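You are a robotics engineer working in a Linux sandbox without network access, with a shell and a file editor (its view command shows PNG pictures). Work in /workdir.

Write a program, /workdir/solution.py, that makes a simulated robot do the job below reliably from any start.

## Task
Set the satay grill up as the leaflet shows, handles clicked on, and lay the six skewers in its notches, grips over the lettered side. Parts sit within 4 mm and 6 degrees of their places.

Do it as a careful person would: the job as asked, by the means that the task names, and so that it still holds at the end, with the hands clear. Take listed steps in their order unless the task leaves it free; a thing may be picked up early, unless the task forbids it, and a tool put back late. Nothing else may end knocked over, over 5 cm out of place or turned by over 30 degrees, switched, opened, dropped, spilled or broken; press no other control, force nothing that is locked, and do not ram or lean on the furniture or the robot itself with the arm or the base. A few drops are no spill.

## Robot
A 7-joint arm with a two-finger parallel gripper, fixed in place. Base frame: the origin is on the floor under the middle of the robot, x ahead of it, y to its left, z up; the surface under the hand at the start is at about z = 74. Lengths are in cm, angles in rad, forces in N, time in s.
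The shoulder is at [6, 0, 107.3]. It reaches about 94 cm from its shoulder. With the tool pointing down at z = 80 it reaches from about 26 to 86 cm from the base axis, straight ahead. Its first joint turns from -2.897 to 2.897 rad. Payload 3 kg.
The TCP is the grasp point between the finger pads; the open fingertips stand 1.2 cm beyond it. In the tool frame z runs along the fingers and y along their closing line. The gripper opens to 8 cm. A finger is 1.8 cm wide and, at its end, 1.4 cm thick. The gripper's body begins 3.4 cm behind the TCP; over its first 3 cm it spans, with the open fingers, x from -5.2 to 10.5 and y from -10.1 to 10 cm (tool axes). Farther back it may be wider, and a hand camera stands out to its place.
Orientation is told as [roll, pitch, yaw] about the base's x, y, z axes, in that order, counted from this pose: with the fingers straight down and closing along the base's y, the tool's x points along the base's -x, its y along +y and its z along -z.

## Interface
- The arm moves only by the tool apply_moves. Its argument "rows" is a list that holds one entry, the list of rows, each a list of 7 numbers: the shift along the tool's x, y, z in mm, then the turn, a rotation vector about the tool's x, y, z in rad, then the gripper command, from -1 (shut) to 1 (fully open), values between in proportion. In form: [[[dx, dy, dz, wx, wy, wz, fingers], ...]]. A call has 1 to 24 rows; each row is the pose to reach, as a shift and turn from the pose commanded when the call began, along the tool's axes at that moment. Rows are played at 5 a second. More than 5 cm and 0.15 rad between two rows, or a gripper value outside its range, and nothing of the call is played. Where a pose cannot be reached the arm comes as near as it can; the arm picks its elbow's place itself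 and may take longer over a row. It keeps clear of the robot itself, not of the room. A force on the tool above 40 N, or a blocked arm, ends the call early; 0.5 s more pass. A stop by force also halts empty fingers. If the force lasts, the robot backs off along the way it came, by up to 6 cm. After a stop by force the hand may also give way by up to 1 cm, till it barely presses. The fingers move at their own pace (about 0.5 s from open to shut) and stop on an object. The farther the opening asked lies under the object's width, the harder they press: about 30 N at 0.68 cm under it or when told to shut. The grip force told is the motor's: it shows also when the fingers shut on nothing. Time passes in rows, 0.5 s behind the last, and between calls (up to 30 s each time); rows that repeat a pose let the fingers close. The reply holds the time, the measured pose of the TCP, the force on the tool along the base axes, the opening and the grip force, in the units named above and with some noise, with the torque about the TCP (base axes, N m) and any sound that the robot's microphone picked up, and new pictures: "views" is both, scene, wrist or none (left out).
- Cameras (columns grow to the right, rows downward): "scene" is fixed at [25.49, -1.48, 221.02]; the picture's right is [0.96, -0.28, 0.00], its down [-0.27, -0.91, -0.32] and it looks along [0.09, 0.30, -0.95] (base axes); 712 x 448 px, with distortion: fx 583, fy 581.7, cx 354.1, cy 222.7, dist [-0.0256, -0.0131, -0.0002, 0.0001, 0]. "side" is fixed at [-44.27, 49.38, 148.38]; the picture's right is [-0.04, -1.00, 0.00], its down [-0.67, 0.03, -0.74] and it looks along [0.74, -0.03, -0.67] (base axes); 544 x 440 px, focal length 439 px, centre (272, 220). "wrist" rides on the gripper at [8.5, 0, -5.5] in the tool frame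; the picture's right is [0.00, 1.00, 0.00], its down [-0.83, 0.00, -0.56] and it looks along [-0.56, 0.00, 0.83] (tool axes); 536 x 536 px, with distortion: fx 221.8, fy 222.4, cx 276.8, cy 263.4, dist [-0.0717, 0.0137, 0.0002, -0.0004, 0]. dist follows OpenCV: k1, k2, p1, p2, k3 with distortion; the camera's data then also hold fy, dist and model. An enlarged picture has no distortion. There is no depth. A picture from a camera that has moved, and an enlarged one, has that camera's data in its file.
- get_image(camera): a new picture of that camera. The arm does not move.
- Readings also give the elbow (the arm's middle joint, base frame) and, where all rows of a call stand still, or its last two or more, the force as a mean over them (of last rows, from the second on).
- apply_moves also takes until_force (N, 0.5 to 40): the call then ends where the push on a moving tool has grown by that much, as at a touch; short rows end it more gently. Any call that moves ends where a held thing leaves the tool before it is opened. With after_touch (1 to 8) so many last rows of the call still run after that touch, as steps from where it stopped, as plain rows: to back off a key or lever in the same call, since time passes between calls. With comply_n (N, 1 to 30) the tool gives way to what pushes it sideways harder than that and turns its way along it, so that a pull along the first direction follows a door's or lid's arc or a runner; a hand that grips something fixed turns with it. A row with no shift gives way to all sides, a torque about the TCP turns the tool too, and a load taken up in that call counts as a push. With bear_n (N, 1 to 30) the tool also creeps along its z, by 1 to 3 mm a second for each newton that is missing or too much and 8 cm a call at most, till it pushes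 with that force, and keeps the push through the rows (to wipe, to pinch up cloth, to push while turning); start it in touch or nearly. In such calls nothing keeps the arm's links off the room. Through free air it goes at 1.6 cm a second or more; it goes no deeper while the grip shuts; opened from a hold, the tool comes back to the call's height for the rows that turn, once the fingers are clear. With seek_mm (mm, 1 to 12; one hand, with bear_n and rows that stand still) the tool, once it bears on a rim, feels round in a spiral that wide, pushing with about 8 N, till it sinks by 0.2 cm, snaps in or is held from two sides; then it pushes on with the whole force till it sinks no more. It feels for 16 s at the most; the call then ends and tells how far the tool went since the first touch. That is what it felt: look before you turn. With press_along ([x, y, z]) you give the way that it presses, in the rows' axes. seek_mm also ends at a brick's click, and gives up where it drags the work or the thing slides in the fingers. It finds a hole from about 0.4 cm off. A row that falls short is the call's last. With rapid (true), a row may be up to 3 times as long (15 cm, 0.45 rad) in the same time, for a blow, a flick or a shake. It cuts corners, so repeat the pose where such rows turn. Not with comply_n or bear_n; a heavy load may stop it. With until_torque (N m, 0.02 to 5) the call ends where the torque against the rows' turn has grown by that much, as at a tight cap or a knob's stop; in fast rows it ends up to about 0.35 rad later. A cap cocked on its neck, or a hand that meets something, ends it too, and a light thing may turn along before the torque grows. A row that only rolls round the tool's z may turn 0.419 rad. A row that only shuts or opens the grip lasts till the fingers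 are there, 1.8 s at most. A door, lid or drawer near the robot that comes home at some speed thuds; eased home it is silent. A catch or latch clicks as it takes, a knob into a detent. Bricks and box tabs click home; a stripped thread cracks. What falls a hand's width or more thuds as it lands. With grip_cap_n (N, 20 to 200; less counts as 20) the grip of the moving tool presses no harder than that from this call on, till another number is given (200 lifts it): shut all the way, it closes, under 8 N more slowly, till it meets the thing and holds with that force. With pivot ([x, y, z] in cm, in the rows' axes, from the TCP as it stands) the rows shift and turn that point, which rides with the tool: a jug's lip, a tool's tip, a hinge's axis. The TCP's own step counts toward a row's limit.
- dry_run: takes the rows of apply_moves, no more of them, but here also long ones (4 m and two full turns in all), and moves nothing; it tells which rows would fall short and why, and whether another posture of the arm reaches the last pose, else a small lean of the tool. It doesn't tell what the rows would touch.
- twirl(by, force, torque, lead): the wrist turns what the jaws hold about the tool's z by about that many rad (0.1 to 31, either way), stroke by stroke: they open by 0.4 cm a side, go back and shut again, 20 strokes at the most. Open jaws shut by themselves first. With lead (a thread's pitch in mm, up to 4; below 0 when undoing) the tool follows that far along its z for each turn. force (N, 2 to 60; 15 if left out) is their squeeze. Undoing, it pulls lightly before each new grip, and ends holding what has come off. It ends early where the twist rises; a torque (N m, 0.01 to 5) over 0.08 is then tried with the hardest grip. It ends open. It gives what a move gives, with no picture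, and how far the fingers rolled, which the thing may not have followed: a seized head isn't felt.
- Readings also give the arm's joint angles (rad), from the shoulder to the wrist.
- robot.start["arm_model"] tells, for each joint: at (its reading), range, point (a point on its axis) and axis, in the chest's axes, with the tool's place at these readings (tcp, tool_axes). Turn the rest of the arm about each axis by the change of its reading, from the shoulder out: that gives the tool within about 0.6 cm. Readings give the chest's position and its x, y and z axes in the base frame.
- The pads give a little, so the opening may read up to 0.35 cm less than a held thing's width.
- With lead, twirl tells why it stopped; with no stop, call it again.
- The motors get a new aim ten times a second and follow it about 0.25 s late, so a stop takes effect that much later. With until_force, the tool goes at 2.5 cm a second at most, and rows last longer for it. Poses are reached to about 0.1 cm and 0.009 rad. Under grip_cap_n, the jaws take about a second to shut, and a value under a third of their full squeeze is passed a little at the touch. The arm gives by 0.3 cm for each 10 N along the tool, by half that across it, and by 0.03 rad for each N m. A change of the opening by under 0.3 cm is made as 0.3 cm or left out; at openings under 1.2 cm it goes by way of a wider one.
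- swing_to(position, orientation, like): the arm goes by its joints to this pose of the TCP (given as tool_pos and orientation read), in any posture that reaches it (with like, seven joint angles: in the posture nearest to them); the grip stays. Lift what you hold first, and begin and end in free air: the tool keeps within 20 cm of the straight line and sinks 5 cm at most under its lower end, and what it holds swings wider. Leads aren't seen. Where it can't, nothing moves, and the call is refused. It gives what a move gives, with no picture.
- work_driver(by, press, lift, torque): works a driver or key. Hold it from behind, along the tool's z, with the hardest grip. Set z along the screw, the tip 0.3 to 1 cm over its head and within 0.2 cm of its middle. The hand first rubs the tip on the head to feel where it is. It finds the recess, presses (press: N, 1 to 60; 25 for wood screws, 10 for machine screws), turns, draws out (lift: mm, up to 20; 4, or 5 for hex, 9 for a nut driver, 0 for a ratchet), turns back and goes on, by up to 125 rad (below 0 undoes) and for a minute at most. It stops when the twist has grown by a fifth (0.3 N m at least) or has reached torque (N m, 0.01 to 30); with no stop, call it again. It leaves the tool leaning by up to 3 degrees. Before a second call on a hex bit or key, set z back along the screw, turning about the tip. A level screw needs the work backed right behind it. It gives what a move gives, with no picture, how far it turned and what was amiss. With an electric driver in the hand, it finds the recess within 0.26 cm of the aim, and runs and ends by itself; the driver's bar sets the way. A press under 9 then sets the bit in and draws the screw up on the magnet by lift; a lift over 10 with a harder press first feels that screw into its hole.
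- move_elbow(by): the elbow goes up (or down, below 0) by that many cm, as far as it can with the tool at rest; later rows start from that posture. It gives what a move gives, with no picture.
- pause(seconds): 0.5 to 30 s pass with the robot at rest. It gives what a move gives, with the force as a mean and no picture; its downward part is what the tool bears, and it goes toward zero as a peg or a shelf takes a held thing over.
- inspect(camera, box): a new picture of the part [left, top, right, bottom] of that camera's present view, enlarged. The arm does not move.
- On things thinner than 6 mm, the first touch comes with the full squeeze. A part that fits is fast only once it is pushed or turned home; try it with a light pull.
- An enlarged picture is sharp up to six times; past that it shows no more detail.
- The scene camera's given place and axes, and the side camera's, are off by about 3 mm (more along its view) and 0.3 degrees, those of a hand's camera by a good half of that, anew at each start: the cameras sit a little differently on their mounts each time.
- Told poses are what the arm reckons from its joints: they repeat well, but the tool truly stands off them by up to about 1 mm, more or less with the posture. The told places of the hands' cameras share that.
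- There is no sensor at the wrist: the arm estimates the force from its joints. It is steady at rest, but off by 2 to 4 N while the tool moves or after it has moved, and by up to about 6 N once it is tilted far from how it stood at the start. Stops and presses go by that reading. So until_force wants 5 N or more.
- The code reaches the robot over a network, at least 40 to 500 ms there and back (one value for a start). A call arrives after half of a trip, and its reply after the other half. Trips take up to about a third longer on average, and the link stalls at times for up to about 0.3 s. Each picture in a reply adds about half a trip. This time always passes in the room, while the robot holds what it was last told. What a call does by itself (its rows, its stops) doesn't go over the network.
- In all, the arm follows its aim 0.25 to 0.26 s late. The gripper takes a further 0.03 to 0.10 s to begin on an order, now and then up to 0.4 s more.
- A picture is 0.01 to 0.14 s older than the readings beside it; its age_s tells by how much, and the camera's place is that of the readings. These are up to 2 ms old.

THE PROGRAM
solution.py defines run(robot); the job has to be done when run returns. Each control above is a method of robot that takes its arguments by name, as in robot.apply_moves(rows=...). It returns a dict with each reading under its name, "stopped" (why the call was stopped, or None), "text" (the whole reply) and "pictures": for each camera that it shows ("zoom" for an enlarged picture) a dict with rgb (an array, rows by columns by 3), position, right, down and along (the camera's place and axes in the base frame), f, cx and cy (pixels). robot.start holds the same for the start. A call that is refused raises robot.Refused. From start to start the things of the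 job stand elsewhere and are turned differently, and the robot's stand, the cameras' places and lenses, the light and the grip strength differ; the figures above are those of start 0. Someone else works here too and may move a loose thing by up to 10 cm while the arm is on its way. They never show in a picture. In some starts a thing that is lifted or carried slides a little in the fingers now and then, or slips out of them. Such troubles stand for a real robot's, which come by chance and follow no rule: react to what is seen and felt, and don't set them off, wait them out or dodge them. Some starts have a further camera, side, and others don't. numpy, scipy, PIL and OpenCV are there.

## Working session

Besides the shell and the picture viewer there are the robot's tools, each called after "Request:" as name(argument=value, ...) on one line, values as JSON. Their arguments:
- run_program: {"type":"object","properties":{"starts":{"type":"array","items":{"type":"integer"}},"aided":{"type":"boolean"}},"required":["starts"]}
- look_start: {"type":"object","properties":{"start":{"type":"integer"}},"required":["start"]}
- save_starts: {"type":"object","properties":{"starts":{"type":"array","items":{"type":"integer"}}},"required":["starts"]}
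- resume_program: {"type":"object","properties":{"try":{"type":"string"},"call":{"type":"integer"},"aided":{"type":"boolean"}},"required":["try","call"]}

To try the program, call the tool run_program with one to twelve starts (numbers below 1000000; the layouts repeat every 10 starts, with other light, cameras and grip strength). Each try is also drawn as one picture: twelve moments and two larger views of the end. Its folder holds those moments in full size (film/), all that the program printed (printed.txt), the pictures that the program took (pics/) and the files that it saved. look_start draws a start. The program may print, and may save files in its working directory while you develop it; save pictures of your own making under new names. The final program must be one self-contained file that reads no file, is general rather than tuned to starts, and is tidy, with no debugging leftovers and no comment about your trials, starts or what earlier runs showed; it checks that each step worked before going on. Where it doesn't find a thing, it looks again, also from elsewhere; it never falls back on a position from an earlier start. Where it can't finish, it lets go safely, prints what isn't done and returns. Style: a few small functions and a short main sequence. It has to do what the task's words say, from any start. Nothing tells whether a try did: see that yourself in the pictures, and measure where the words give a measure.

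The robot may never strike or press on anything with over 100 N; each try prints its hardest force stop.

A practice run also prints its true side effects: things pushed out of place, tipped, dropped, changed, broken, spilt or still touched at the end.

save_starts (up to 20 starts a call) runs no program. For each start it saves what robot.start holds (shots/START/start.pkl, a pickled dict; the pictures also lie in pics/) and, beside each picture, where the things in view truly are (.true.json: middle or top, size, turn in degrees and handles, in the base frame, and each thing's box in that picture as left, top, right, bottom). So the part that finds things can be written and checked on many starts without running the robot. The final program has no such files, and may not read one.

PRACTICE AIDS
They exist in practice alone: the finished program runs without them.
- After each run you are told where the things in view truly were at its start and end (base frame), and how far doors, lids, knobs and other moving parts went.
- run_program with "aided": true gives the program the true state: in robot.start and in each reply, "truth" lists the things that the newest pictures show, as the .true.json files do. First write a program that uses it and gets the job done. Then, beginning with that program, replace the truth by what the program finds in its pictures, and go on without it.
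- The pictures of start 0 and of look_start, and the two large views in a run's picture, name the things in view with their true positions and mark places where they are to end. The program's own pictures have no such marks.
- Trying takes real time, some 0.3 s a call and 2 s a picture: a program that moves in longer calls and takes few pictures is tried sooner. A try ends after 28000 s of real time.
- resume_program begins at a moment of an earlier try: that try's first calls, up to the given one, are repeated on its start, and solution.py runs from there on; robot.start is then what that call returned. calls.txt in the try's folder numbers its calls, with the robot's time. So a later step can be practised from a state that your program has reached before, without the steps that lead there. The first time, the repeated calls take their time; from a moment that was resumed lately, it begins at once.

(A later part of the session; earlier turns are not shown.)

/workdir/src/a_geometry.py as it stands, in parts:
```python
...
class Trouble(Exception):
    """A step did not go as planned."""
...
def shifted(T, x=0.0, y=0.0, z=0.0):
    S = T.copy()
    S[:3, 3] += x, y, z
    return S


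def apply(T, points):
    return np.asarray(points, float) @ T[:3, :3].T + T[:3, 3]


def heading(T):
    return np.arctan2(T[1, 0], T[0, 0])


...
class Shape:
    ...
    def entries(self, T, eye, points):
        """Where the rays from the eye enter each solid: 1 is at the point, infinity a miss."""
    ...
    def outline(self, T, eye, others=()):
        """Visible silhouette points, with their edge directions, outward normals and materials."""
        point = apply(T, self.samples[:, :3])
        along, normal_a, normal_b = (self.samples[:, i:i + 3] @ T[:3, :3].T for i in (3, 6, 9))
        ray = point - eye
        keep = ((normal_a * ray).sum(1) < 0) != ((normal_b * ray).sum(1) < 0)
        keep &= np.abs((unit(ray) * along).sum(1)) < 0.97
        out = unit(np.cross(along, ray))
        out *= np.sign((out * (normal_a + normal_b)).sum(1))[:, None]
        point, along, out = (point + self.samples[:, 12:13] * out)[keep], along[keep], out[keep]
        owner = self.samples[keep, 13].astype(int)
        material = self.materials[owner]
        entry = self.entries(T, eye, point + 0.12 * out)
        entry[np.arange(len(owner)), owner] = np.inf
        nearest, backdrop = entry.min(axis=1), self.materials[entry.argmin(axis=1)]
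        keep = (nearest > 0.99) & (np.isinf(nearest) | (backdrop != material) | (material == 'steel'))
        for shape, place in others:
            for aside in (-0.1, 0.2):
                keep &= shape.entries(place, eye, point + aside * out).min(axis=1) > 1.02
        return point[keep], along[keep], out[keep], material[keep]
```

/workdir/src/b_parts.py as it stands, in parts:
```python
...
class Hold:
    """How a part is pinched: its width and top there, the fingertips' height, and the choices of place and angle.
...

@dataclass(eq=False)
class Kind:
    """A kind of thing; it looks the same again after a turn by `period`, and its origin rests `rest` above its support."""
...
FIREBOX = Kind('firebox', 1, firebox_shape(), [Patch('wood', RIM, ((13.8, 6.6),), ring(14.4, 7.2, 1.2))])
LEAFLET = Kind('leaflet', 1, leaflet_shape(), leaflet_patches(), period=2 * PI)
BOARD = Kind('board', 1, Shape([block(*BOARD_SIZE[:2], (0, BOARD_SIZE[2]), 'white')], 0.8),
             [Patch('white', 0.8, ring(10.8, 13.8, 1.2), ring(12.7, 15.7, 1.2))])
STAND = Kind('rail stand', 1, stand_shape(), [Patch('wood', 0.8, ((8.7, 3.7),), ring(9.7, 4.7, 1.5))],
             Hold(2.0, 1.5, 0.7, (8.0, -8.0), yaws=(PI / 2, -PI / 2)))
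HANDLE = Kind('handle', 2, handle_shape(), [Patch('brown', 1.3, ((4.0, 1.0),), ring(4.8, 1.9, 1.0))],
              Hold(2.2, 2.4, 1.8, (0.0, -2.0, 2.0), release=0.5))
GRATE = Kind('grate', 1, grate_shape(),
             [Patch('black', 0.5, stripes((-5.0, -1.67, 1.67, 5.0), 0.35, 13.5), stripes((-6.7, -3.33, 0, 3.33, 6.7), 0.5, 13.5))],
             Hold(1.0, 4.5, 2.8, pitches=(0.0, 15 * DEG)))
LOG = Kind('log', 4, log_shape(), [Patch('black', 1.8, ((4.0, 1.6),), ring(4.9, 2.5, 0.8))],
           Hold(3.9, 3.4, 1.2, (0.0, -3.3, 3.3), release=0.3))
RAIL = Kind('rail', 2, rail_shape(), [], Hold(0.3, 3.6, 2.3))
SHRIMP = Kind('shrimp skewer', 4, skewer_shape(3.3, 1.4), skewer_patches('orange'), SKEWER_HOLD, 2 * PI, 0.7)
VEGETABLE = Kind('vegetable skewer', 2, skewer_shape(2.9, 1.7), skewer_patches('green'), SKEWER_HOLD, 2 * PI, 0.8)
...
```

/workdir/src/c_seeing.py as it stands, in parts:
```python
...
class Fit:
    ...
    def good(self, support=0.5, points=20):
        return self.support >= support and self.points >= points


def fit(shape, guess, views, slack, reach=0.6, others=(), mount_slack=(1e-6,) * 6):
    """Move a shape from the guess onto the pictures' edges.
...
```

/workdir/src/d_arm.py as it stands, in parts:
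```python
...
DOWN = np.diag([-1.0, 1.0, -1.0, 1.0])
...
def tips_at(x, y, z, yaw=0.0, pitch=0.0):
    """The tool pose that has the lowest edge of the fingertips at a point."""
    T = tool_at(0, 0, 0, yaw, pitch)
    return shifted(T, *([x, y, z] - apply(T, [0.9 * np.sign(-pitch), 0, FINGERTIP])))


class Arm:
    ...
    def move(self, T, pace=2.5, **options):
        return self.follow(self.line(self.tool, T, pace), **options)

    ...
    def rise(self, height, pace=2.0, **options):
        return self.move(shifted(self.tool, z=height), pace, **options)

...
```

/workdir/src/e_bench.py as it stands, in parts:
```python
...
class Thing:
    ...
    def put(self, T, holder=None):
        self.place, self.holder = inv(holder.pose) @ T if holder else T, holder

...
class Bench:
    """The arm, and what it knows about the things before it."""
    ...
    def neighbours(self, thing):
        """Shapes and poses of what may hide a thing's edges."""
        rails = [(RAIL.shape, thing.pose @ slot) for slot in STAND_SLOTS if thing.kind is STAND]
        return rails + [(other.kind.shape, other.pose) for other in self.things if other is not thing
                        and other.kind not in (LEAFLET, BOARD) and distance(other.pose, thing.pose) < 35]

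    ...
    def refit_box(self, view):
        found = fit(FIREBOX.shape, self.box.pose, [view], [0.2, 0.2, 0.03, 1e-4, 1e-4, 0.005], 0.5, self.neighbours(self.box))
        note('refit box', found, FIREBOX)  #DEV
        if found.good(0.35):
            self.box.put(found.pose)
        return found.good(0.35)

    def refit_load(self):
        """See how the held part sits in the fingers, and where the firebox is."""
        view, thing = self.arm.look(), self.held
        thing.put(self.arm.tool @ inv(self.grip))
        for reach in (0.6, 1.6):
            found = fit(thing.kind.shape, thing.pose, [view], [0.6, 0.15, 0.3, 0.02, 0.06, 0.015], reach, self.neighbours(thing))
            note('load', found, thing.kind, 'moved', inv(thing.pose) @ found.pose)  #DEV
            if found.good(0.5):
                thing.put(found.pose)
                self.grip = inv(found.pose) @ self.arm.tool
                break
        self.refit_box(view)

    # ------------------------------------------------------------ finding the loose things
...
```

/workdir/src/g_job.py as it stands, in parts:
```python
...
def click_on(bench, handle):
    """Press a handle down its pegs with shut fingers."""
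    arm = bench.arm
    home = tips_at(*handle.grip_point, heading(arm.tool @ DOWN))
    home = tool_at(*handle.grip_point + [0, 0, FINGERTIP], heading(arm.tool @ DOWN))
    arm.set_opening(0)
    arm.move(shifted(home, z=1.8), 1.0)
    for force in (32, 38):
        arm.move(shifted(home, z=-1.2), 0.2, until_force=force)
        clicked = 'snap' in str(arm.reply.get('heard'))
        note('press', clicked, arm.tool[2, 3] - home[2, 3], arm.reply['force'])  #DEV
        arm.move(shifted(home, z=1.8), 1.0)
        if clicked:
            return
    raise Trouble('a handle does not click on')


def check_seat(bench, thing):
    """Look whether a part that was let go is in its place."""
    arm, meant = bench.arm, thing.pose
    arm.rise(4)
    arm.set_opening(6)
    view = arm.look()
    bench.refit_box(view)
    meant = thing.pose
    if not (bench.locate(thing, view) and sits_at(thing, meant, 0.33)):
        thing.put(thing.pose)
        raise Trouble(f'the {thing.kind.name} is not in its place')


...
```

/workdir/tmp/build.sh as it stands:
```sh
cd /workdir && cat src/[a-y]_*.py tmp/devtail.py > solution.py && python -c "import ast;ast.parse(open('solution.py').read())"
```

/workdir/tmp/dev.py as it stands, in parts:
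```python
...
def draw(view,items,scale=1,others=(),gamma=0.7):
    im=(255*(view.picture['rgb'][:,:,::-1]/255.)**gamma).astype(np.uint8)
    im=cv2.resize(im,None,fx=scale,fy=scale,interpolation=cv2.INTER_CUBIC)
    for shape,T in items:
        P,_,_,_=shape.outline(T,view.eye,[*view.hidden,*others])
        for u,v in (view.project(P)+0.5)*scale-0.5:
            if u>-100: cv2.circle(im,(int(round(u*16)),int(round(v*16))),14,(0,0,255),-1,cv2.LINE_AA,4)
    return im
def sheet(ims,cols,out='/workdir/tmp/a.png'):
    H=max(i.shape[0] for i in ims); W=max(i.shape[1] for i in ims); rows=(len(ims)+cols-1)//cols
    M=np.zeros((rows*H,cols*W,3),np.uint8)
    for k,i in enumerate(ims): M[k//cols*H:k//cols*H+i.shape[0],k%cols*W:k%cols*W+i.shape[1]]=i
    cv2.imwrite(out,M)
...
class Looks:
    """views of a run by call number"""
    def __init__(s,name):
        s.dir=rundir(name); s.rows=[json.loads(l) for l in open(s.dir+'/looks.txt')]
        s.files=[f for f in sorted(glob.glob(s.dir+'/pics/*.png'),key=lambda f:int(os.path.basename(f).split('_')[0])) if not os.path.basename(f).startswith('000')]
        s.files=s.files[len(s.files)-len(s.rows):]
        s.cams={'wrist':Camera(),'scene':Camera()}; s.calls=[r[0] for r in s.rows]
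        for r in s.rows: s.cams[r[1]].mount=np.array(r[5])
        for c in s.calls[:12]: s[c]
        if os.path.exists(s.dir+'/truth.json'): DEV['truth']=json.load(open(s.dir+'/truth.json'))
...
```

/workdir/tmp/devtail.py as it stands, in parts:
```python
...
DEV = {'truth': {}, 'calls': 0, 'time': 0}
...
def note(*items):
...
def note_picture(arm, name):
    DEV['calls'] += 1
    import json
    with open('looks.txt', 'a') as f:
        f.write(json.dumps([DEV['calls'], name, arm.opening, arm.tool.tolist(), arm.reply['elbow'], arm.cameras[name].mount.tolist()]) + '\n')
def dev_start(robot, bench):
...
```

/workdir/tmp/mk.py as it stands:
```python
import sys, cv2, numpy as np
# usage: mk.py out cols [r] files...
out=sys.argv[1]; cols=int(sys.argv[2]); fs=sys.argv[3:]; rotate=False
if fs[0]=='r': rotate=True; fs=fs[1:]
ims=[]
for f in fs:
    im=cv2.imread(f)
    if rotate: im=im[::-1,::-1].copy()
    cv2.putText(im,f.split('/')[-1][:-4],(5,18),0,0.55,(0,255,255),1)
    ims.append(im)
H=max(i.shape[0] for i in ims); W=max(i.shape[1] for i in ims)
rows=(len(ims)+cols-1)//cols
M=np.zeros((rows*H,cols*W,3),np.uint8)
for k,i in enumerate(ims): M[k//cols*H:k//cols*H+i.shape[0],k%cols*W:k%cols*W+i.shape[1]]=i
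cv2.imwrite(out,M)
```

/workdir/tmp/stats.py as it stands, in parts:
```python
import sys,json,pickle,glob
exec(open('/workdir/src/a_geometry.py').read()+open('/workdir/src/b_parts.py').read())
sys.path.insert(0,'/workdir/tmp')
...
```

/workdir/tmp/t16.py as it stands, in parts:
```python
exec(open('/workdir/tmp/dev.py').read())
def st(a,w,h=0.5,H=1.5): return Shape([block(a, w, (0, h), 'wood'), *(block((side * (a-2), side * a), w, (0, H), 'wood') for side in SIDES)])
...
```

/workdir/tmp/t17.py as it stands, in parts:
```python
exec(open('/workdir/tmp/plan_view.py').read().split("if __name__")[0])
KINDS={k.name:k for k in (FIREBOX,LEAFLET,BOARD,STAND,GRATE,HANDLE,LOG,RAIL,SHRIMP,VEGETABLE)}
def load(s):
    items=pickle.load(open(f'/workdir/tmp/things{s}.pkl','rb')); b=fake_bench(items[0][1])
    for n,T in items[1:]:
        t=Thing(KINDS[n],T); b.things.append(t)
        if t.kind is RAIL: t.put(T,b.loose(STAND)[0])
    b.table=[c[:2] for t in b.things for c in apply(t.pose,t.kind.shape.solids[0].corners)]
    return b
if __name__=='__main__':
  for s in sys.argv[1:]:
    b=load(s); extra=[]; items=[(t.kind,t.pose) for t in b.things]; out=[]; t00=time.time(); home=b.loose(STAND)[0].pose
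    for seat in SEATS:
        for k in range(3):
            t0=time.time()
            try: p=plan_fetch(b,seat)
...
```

```bash
cd /workdir && cat > tmp/lg.sh <<'EOF'
# usage: lg.sh start [from-pattern]
d=$(ls -d /workdir/runs/*_start$1 | tail -1)
grep -v -E "seen|finds|lettering|rough|touch |changed by as much" $d/log.txt | sed -E 's/refit box \[[^]]*\]/box/; s/load \[[^]]*\]/load/; s/ firebox$//; s/ q \[.*//' | cut -c1-${W:-190}
EOF
sh tmp/lg.sh 30; sh tmp/lg.sh 34 | tail -12;  sh tmp/lg.sh 37 | tail -22
```

```text
[17 23s] box [39.79 41.11 74.04 -45.8 0. 0.] s=0.73 n=1321 err=[0. 0. 0. 0.2] firebox [-0.08 0.1 0.1 0.07 0.05 0.2]
[25 36s] PLAN handle [3.34 53.82 74.04 60.21 -0.04 0.] grip [0. 0. 3. 0. 0. 0.] 3.800 None
[28 70s] locate [3.44 53.81 74.04 60.37 0. 0.] s=1.00 n=166 err=[0. 0. 0. 0.4] handle
[30 71s] locate [3.45 53.77 74.05 60.32 0. -0.04] s=1.00 n=134 err=[0. 0.1 0. 0.3] handle
[34 76s] pinch handle -0.018 2.060 34.800
[37 79s] load s=1.00 n=68 err=[-0.1 0. 0.1 -0.6] handle moved [0.08 -0.02 0.06 -0.06 0.1 -0.23]
[37 79s] box s=0.71 n=151 err=[0. 0. 0.1 0.4]
[39 80s] load s=0.97 n=70 err=[0. -0.1 0.1 -0.6] handle moved [-0.04 -0.01 -0.02 0. -0.16 -0.23]
[39 80s] box s=0.76 n=131 err=[0. 0. 0.1 0.5]
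[44 85s] load s=0.99 n=68 err=[0. 0. 0.1 -0.5] tilt=1 handle moved [0.04 0. 0.04 0.09 0.59 0.06]
[44 85s] box s=0.66 n=121 err=[0. 0. 0.1 0.4]
[44 85s] lowered -0.045
[44 85s] sits handle [-0.06 0.04 -0.02] [0.28 0.82 0.14]
[49 93s] reply snap at [28.42 52.82 84.13 -135.42 0.11 -180.] off [-0.06 0.02 -1.18 -0. -0. -0.] F [-5.7, -5.9, 27.5]
[49 93s] press True -0.019 [-5.7, -5.9, 27.5]
[50 94s] reply at [28.39 52.65 84.74 -135.48 0.11 -179.89] off [0.08 -0.09 1.21 0. -0. -0.] F [-0.6, 0.8, -1.4]
[53 96s] box s=0.73 n=174 err=[0. 0. 0.1 0.3]
[53 96s] locate [28.47 52.8 80.55 43.58 0. -0.03] s=1.00 n=133 err=[0. 0. 0. -0.4] handle
[53 96s] sits handle [0.09 -0.03 0.] [-0.03 -0. -0.71]
[53 96s] PLAN handle [-5.35 65.89 74.03 0.96 -0.32 0.06] grip [0. 0. 3. 0. 0. 0.] 3.800 None
[55 100s] locate [-5.23 65.73 74.04 1.49 0.01 0.] s=1.00 n=166 err=[0. -0.1 0. -0.5] handle
[57 102s] locate [-5.14 65.76 74.05 1.47 -0.02 -0.05] s=1.00 n=134 err=[0.1 0. 0. -0.5] handle
[60 105s] pinch handle 0.060 2.060 35.300
[64 113s] load s=1.00 n=68 err=[0.1 0. 0. 0.1] handle moved [-0.1 0. 0.02 -0.09 -0.26 0.02]
[64 113s] box s=0.71 n=140 err=[0. 0. 0.1 0.4]
[66 114s] load s=0.99 n=69 err=[0.1 0. 0. -0.4] tilt=1 handle moved [0.02 0.01 -0.03 -0.04 0.19 -0.03]
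[66 114s] box s=0.76 n=121 err=[0. 0. 0.1 0.3]
[69 117s] load s=0.99 n=68 err=[0.1 0.1 0.1 -0.5] handle moved [-0.01 -0.01 0.09 0.05 0.39 0.02]
[69 117s] box s=0.65 n=116 err=[0. 0. 0.1 0.3]
[69 117s] lowered -0.103
[69 117s] sits handle [-0.03 -0.06 -0.03] [0.01 0.22 0.22]
[74 125s] reply snap at [51.21 29.47 84.14 -135.82 0.17 -180.] off [-0.02 -0.03 -1.19 0. -0. 0.] F [-5.4, -3.9, 28.5]
[74 125s] press True -0.013 [-5.4, -3.9, 28.5]
[75 126s] reply at [51.08 29.37 84.73 -135.82 -0.29 179.89] off [0.14 -0.01 1.22 -0. 0. 0.] F [0.4, -0.1, -0.1]
[78 128s] box s=0.74 n=156 err=[0. 0. 0.1 0.3]
[78 128s] locate [51.23 29.52 80.56 43.58 0. 0.01] s=0.99 n=166 err=[0.1 0.1 0.1 -0.4] handle
[78 128s] sits handle [0.08 -0. 0.] [0.01 0. -0.68]
[78 128s] PLAN grate [20.17 57.04 74.04 136.1 0.06 -0.08] grip [0. 0. 4.19 0. 15. 0.] 2.600 None
[80 132s] locate [19.98 57.09 74.07 136.14 -0.02 -0.09] s=0.97 n=422 err=[0.2 0.1 0.1 0.1] grate
[82 134s] locate [20.11 56.96 74.08 136.09 -0.03 -0.08] s=0.98 n=381 err=[0. 0.1 0.1 0.1] grate
[88 141s] pinch grate 0.013 0.980 34.800
[91 146s] load s=0.85 n=348 err=[0. 0.1 0.1 0.3] grate moved [-0.07 0. 0.08 -0.04 0.16 -0.17]
[91 146s] box s=1.00 n=133 err=[0. 0. 0.1 0.3]
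[93 147s] load s=0.79 n=348 err=[0. 0.1 0.2 0.3] grate moved [0.02 0. -0.01 -0.04 0.14 -0.06]
[93 147s] box s=0.97 n=170 err=[0. 0. 0.1 0.2]
[95 151s] load s=0.74 n=334 err=[0. 0. 0.1 0.4] grate moved [-0.02 -0.01 0.04 0.08 0.17 0.]
[95 151s] box s=1.00 n=54 err=[0. 0. 0.1 0.2]
[95 151s] lowered 0.019
[95 151s] sits grate [-0.06 0.02 0.06] [-0.07 0.14 0.14]
[100 156s] box s=0.94 n=290 err=[0. 0. 0.1 0.2]
[100 156s] locate [39.79 41.11 78.28 44.21 -0.01 -0.01] s=0.69 n=391 err=[0. 0. 0.1 0.2] grate
[100 156s] sits grate [-0.02 -0.01 0.01] [-0.01 -0.01 0.]
[100 156s] PLAN log [9.21 65.15 74.03 13.02 -0.2 0.06] grip [0. 0. 2.4 0. 0. 0.] 5.500 None
[102 160s] locate [9.19 65.1 74.03 13.35 -0.17 0.06] s=1.00 n=100 err=[0.1 0. 0. 0.3] log
[104 162s] locate [9.28 65.15 74.03 13.3 -0.19 0.06] s=1.00 n=100 err=[0. 0. 0. 0.3] log
[107 166s] pinch log 0.007 3.780 34.600
[110 170s] load s=0.67 n=78 err=[0. 0. 0.1 -0.1] tilt=1 log moved [-0.05 -0.02 0.05 -0.21 0.24 -0.03]
[110 170s] box s=0.73 n=200 err=[0. 0. 0.1 0.2]
[112 171s] load s=0.64 n=78 err=[0.7 0. 0.1 -0.6] log moved [-0.62 0.02 0.06 0.03 -1.4 -0.08]
[112 171s] box s=0.70 n=178 err=[-0.1 0. 0.1 0.3]
[117 177s] load s=0.44 n=79 err=[0.2 0. 0.3 0.4] tilt=1 log moved [0.42 -0.01 0.18 0.31 3.26 0.01]
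[117 177s] load s=0.52 n=72 err=[0.4 -0.1 0.5 0.1] tilt=1 log moved [0.25 0.03 0.33 -0.07 4.8 0.11]
[117 177s] box s=0.50 n=74 err=[-0.1 0. 0.1 0.3]
[117 177s] lowered 0.096
[117 177s] sits log [0.31 -0.07 0.43] [0.23 4.96 -0.24]
[120 180s] load s=0.66 n=78 err=[-0.1 0. 0.2 -0.4] tilt=4 log moved [0.37 -0.01 -0.35 0.19 -3. -0.13]
[120 180s] box s=0.68 n=175 err=[-0.1 0. 0.1 0.2]
[125 186s] load s=0.55 n=65 err=[0.4 -0.1 0.6 -0.2] tilt=1 log moved [-0.33 0. 0.42 0.3 4.1 0.]
[125 186s] box s=0.54 n=75 err=[-0.1 0. 0.1 0.3]
[125 186s] lowered 0.007
[125 186s] sits log [-0.38 -0.06 0.43] [-0.03 4.23 0.47]
[128 189s] load s=0.64 n=78 err=[0. 0. 0.2 -0.3] tilt=6 log moved [0.28 -0.02 -0.4 -0.42 -3.22 -0.26]
[128 189s] box s=0.67 n=177 err=[-0.1 0. 0.1 0.3]
[133 195s] load s=0.57 n=73 err=[0.2 0. 0.4 -0.1] tilt=3 log moved [-0.17 -0.08 0.22 0.37 2.53 -0.01]
[133 195s] box s=0.56 n=75 err=[-0.1 0. 0.1 0.2]
[133 195s] lowered 0.167
[133 195s] sits log [-0.08 -0.08 0.39] [0.07 2.69 0.7]
[136 198s] load s=0.67 n=78 err=[-0.1 0. 0.1 -0.1] tilt=5 log moved [0.21 0.04 -0.31 -0.07 -3.26 -0.32]
[136 198s] box s=0.68 n=179 err=[0. -0.1 0.1 0.2]
[141 204s] load s=0.48 n=60 err=[0.6 0. 0.5 0.4] tilt=3 log moved [-0.53 -0.01 0.36 -0.09 2.42 -0.09]
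[141 204s] load s=0.53 n=62 err=[0.7 0. 0.7 0.] tilt=3 log moved [-0.63 0.04 0.54 -0.55 4.88 -0.23]
[141 204s] box s=0.60 n=78 err=[-0.1 0. 0.1 0.1]
[141 204s] lowered 0.012
[141 204s] sits log [-0.81 -0.09 0.55] [-0.45 4.88 -0.14]
[144 207s] load s=0.69 n=78 err=[-0.1 0. 0.2 0.2] tilt=6 log moved [0.69 -0.06 -0.46 0.35 -4.1 -0.31]
[144 207s] box s=0.65 n=174 err=[0. 0. 0.1 0.2]
[148 212s] load s=0.48 n=71 err=[0.2 0.1 0.5 0.6] tilt=2 log moved [-0.2 -0.02 0.3 0.35 3.07 -0.04]
[148 212s] load s=0.58 n=74 err=[0.7 0. 0.8 -0.2] tilt=2 log moved [-0.67 0.09 0.64 -0.43 5.95 -0.45]
[148 212s] box s=0.55 n=72 err=[-0.1 0. 0.1 0.1]
[148 212s] lowered 0.038
[148 212s] sits log [-0.48 0.01 0.68] [-0.49 6.05 -0.3]
[151 215s] load s=0.72 n=78 err=[-0.1 -0.1 0.2 0.2] tilt=7 log moved [0.71 -0.06 -0.54 0.31 -5.4 -0.28]
[151 215s] box s=0.59 n=169 err=[0. 0. 0.1 0.2]
[156 222s] load s=0.46 n=57 err=[0.1 0. 0.4 1.4] tilt=1 log moved [0.01 -0.1 0.14 1.32 1.38 -0.04]
[156 222s] load s=0.58 n=67 err=[0.4 -0.1 0.8 0.1] tilt=1 log moved [-0.27 0.04 0.57 -0.03 6.94 -0.45]
[156 222s] box s=0.65 n=76 err=[-0.1 0. 0.1 0.1]
[156 222s] lowered 0.066
[156 222s] sits log [-0.47 -0.01 0.63] [-0.28 6.68 -0.02]
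[157 224s] TROUBLE the log does not go into its place
[157 224s] END
[49 104s] press True 0.033 [-7.3, -6.7, 27.6]
[50 105s] reply at [46.23 33.3 84.63 -130.78 0. -180.] off [-0.01 0.09 1.26 -0. -0. 0.] F [1.6, -0.6, -2.0]
[53 108s] box s=0.71 n=169 err=[-0.1 0. 0. 0.5]
[53 108s] locate [46.36 33.33 80.49 50.11 0. 0.02] s=1.00 n=134 err=[-0.1 -0.1 0. 0.1] handle
[53 108s] sits handle [0.1 -0.01 0.] [0.02 -0. 0.59]
[53 108s] PLAN handle [13.81 40.12 73.98 11.72 -0.14 -0.01] grip [0. 0. 3. 0. 0. 0.] 3.800 None
[55 112s] locate [13.89 40.18 73.98 11.87 -0.14 -0.01] s=1.00 n=166 err=[0. 0.1 0. -0.1] handle
[57 113s] locate [13.92 40.19 73.99 12.03 -0.14 0.04] s=1.00 n=134 err=[0. 0.1 0. 0.] handle
[60 117s] pinch handle 0.060 2.070 31.800
[62 120s] reply stopped in row 6: the held thing left the tool; the commanded pose is now the measured one at [24.25 41.77 81.99 -161.32 -0.17 -179.77] off [16.17 39.41 6.75 0. 0. 0.42] F [1
[62 120s] TROUBLE the arm was stopped on its way
[62 120s] END
[129 225s] load s=0.80 n=64 err=[0. 0. 0.2 0.4] tilt=6 log moved [0.57 0.11 -0.34 -0.31 -3.62 -0.17]
[129 225s] box s=0.60 n=184 err=[0. 0. 0.1 -0.5]
[134 232s] load s=0.71 n=40 err=[-0.2 -0.1 0.3 -0.1] tilt=2 log moved [0. -0.09 0.19 0.02 1.16 0.05]
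[134 232s] box s=0.86 n=82 err=[0.1 0. 0.1 -0.4]
[134 232s] lowered 0.125
[134 232s] sits log [0.2 -0.01 0.32] [0.09 1.17 0.36]
[137 236s] load s=0.82 n=64 err=[-0.5 0. 0.1 0.5] tilt=3 log moved [-0.44 0.06 -0.3 0.04 -2.98 -0.07]
[137 236s] box s=0.61 n=188 err=[0. 0. 0.1 -0.5]
[140 241s] load s=0.61 n=40 err=[-0.7 0. 0.4 0.3] log moved [-0.03 -0.01 0.31 -0.14 2.8 0.01]
[140 241s] box s=0.85 n=83 err=[0. 0. 0.1 -0.5]
[140 241s] lowered 0.016
[140 241s] sits log [-0.17 -0.03 0.32] [-0.09 2.83 -0.24]
[143 245s] load s=0.80 n=63 err=[-0.1 -0.1 0.2 -0.2] tilt=3 log moved [0.53 0.03 -0.25 0.04 -1.39 -0.04]
[143 245s] box s=0.65 n=186 err=[0. 0. 0.1 -0.5]
[148 252s] load s=0.70 n=39 err=[0. 0. 0.3 -0.1] tilt=2 log moved [-0.01 -0.02 0.21 0.19 1.48 0.02]
[148 252s] box s=0.86 n=81 err=[0.1 0. 0.1 -0.4]
[148 252s] lowered 0.053
[148 252s] sits log [0.21 -0.06 0.27] [-0.22 1.36 0.38]
[153 258s] box s=0.71 n=223 err=[0. 0. 0.1 -0.5]
[153 258s] locate [33.66 55.57 78.87 52.19 0.01 0.] s=0.48 n=92 err=[-0.2 0.3 0.1 -1.8] log
[153 258s] TROUBLE the log is not in its place
[153 258s] END
```

```bash
cd /workdir && cat > tmp/pics.py <<'EOF'
# usage: pics.py start gamma call call ...   (wrist pictures of a run, brightened)
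exec(open('/workdir/tmp/dev.py').read())
L=Looks(sys.argv[1]); ims=[]
for c in map(int,sys.argv[3:]):
    im=draw(L[c],[],gamma=float(sys.argv[2])); cv2.putText(im,str(c),(5,20),0,0.6,(0,255,255),2); ims.append(im[:460])
sheet(ims,min(3,len(ims)))
EOF
python tmp/pics.py 30 0.5 104 110 112 117 120 156; cp tmp/a.png tmp/b.png; python tmp/pics.py 37 0.5 129 148 153; python tmp/mk.py tmp/a.png 1 tmp/b.png tmp/a.png
```

```text
(no output)
```

View /workdir/tmp/a.png

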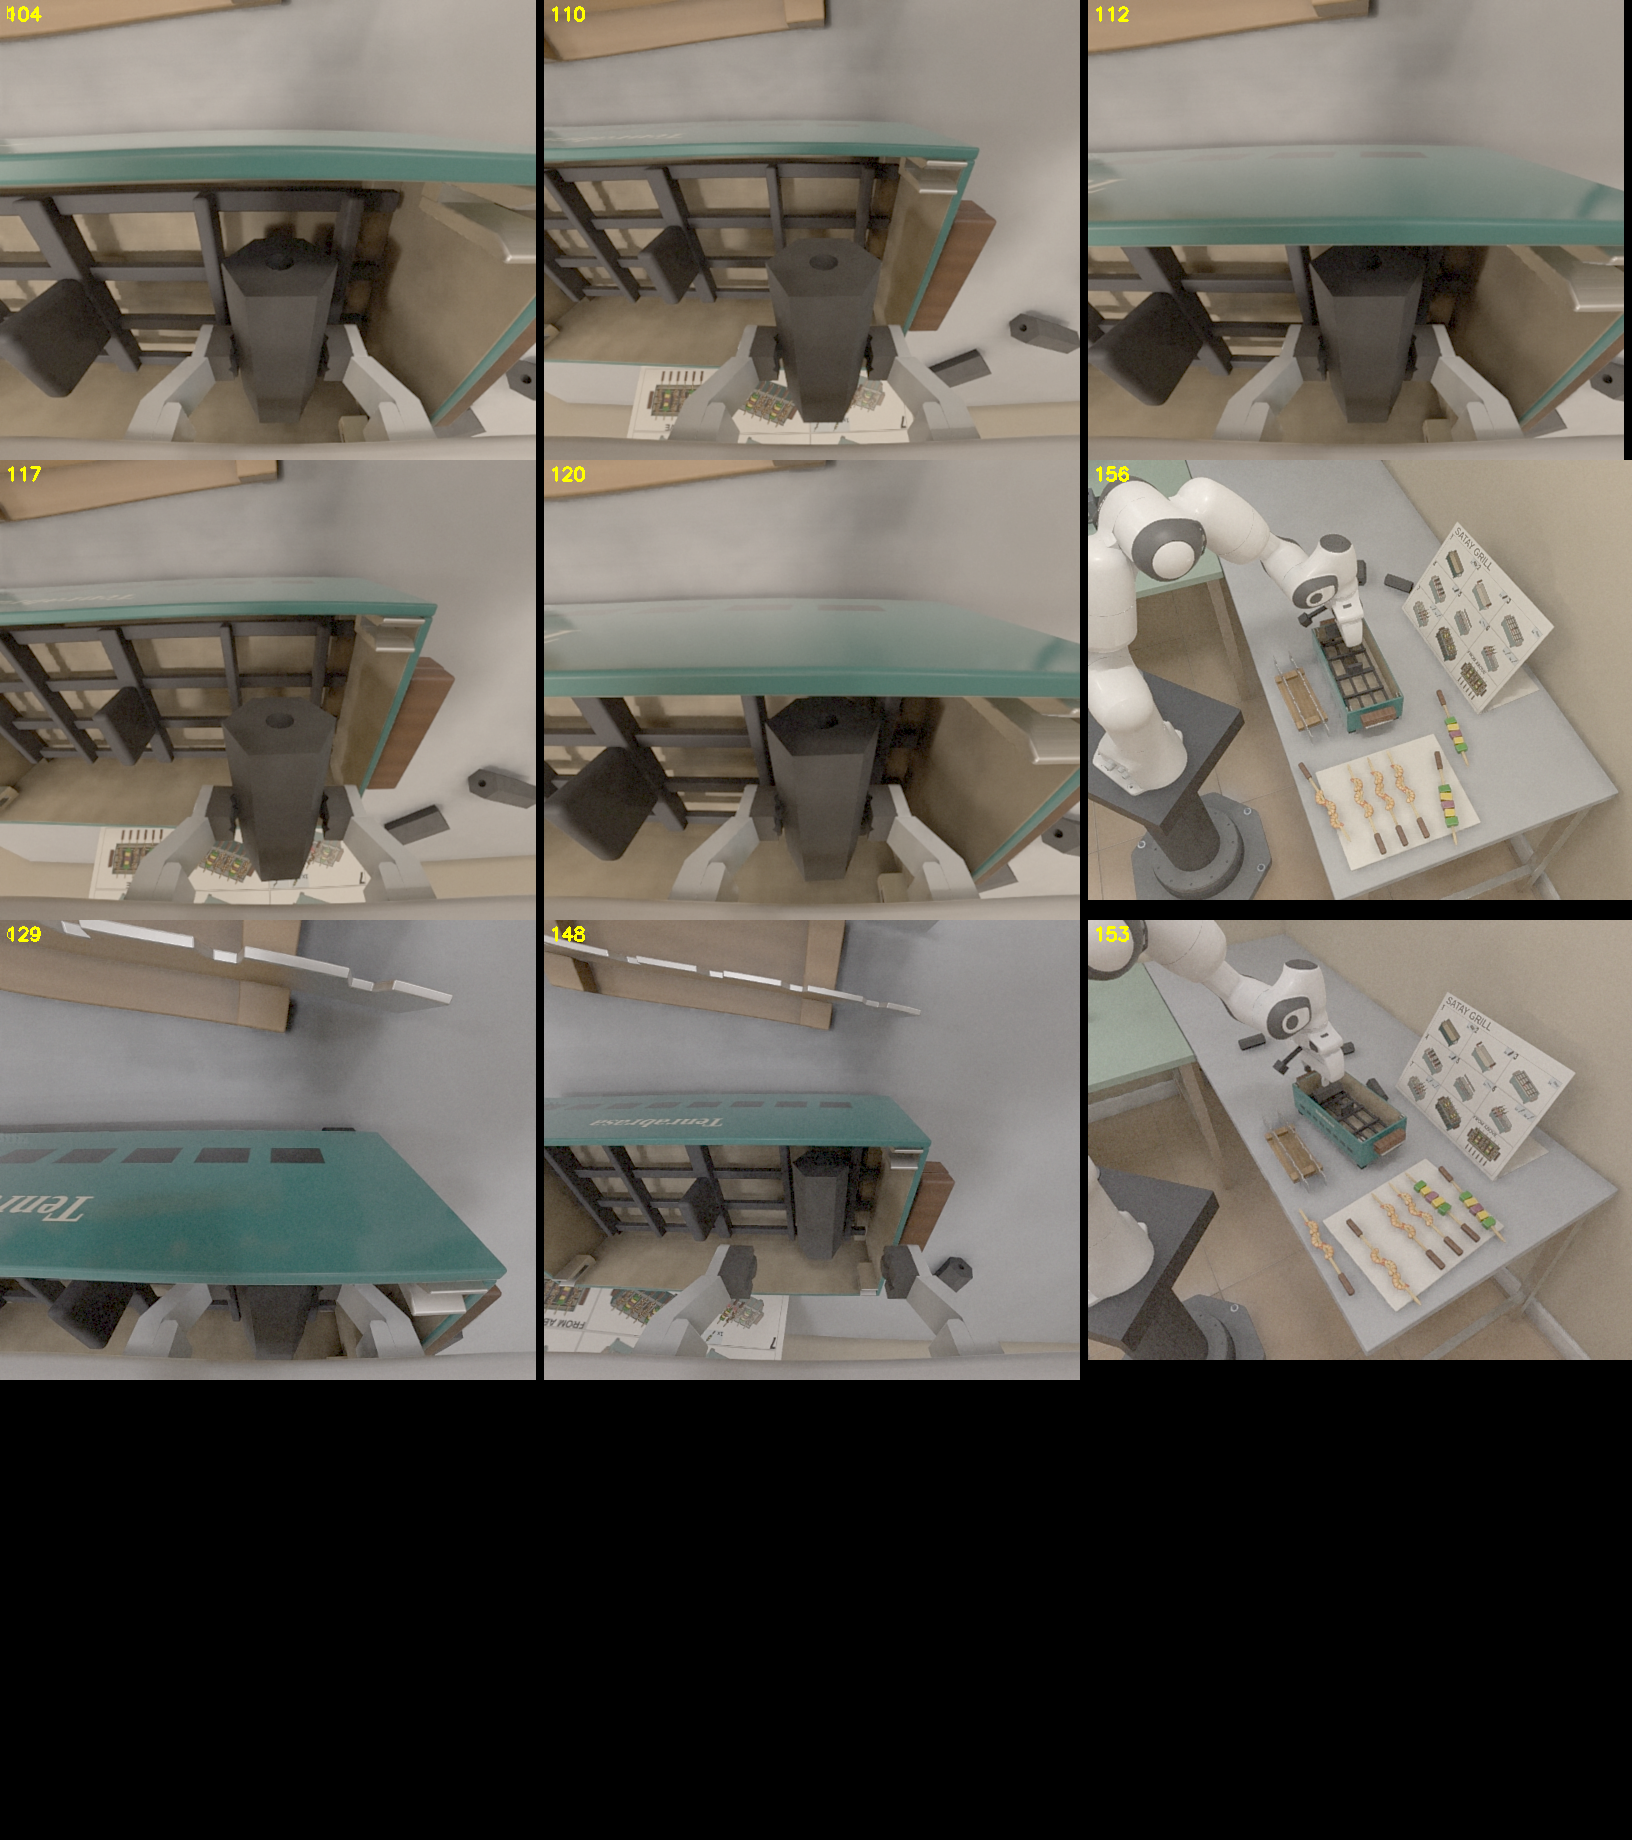

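```bash
cd /workdir && ls runs/015_start30/pics | sed -n '50,56p' && python - <<'EOF'
p='src/a_geometry.py'; s=open(p).read()
s=s.replace("""            for aside in (-0.1, 0.2):
                keep &= shape.entries(place, eye, point + aside * out).min(axis=1) > 1.02
""","""            for aside in (-0.1, 0.2):
                entry = shape.entries(place, eye, point + aside * out)
                blends = np.isfinite(entry[:, shape.materials == 'black']).any(axis=1) & (material == 'black')
                keep &= (entry.min(axis=1) > 1.02) & ~blends
""")
open(p,'w').write(s)
p='tmp/devtail.py'; s=open(p).read()
s=s.replace("arm.reply['elbow'], arm.cameras[name].mount.tolist()])","arm.reply['elbow'], arm.cameras[name].mount.tolist(), dev_state()])")
s+='''def dev_state():
    b = DEV.get('bench')
    if not b: return None
    ix = lambda t: b.things.index(t) if t in b.things else None
    return dict(things=[(t.kind.name, t.place.tolist(), ix(t.holder)) for t in b.things], held=ix(b.held), grip=b.grip.tolist() if b.held else None, centre=b.centre.tolist())
'''
open(p,'w').write(s)
p='tmp/dev.py'; s=open(p).read()
s=s.replace("""        s.files=[f for f in sorted(glob.glob(s.dir+'/pics/*.png'),key=lambda f:int(os.path.basename(f).split('_')[0])) if not os.path.basename(f).startswith('000')]
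        s.files=s.files[len(s.files)-len(s.rows):]
""","""        s.files=[f'{s.dir}/pics/{r[0]:03d}_{r[1]}.png' for r in s.rows]
        s.truths=dict(json.loads(l) for l in open(s.dir+'/truths.txt')) if os.path.exists(s.dir+'/truths.txt') else {}
""")
s+='''KINDS={k.name:k for k in (FIREBOX,LEAFLET,BOARD,STAND,GRATE,HANDLE,LOG,RAIL,SHRIMP,VEGETABLE)}
def replay(L,call):
    """bench as it was at a look, with arm.look giving that picture"""
    r=L.rows[L.calls.index(call)]; st=r[6]; b=Bench(FakeRobot); v=L[call]
    b.things=[Thing(KINDS[n],np.array(P)) for n,P,h in st['things']]
    for t,(n,P,h) in zip(b.things,st['things']): t.holder=None if h is None else b.things[h]
    b.box=b.things[0]; b.centre=np.array(st['centre']); b.arm.cameras=L.cams
    if st['held'] is not None: b.held=b.things[st['held']]; b.grip=np.array(st['grip'])
    T=v.tool; b.arm.reply=dict(tool_pos=T[:3,3],orientation=Rotation.from_matrix((T@DOWN)[:3,:3]).as_euler('xyz'),opening=v.opening)
    b.arm.look=lambda name='wrist': v
    b.table=[c[:2] for t in b.things for c in apply(t.pose,t.kind.shape.solids[0].corners)]
    DEV['truth']=L.truths.get(call,DEV['truth']); DEV['calls']=call
    return b,v
'''
open(p,'w').write(s)

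p='src/e_bench.py'; s=open(p).read()
a=s.index("        for reach in (0.6, 1.6):"); b=s.index("        self.refit_box(view)\n")
s=s[:a]+'''        found = None
        for slack, reach in ((FIRM, 0.3), (SLID, 0.8), (SLID, 2.0)):
            other = fit(thing.kind.shape, thing.pose, [view], slack, reach, self.neighbours(thing))
            note('load', other, thing.kind, 'moved', inv(thing.pose) @ other.pose)  #DEV
            found = other if not found or other.good(found.support + 0.12) else found
            if found.good(0.88):
                break
        if found.good(0.4):
            thing.put(found.pose)
            self.grip = inv(found.pose) @ self.arm.tool
'''+s[b:]
s=s.replace('''@dataclass(eq=False)
class Thing:''','''FIRM = [0.1, 0.1, 0.03, 0.005, 0.005, 0.01]
SLID = [0.6, 0.1, 0.4, 0.02, 0.1, 0.015]


@dataclass(eq=False)
class Thing:''')
open(p,'w').write(s)
p='src/b_parts.py'; s=open(p).read()
s=s.replace("Hold(2.2, 2.4, 1.8, (0.0, -2.0, 2.0), release=0.5)","Hold(2.2, 2.4, 1.2, (0.0, -2.0, 2.0), release=0.3)")
open(p,'w').write(s)
p='src/g_job.py'; s=open(p).read()
s=s.replace("""    home = tips_at(*handle.grip_point, heading(arm.tool @ DOWN))
""","")
s=s.replace("""        arm.move(shifted(home, z=1.8), 1.0)
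        if clicked:""","""        arm.rise(3, 1.0)
        if clicked:""")
s=s.replace("""        raise Trouble(f'the {thing.kind.name} is not in its place')""","""        return note('NOT IN PLACE'), thing.put(meant, bench.box)  #DEV
        raise Trouble(f'the {thing.kind.name} is not in its place')""")
open(p,'w').write(s)
EOF
sh tmp/build.sh
```

```text
093_wrist.png
095_wrist.json
095_wrist.png
098_wrist.json
098_wrist.png
108_wrist.json
108_wrist.png
```

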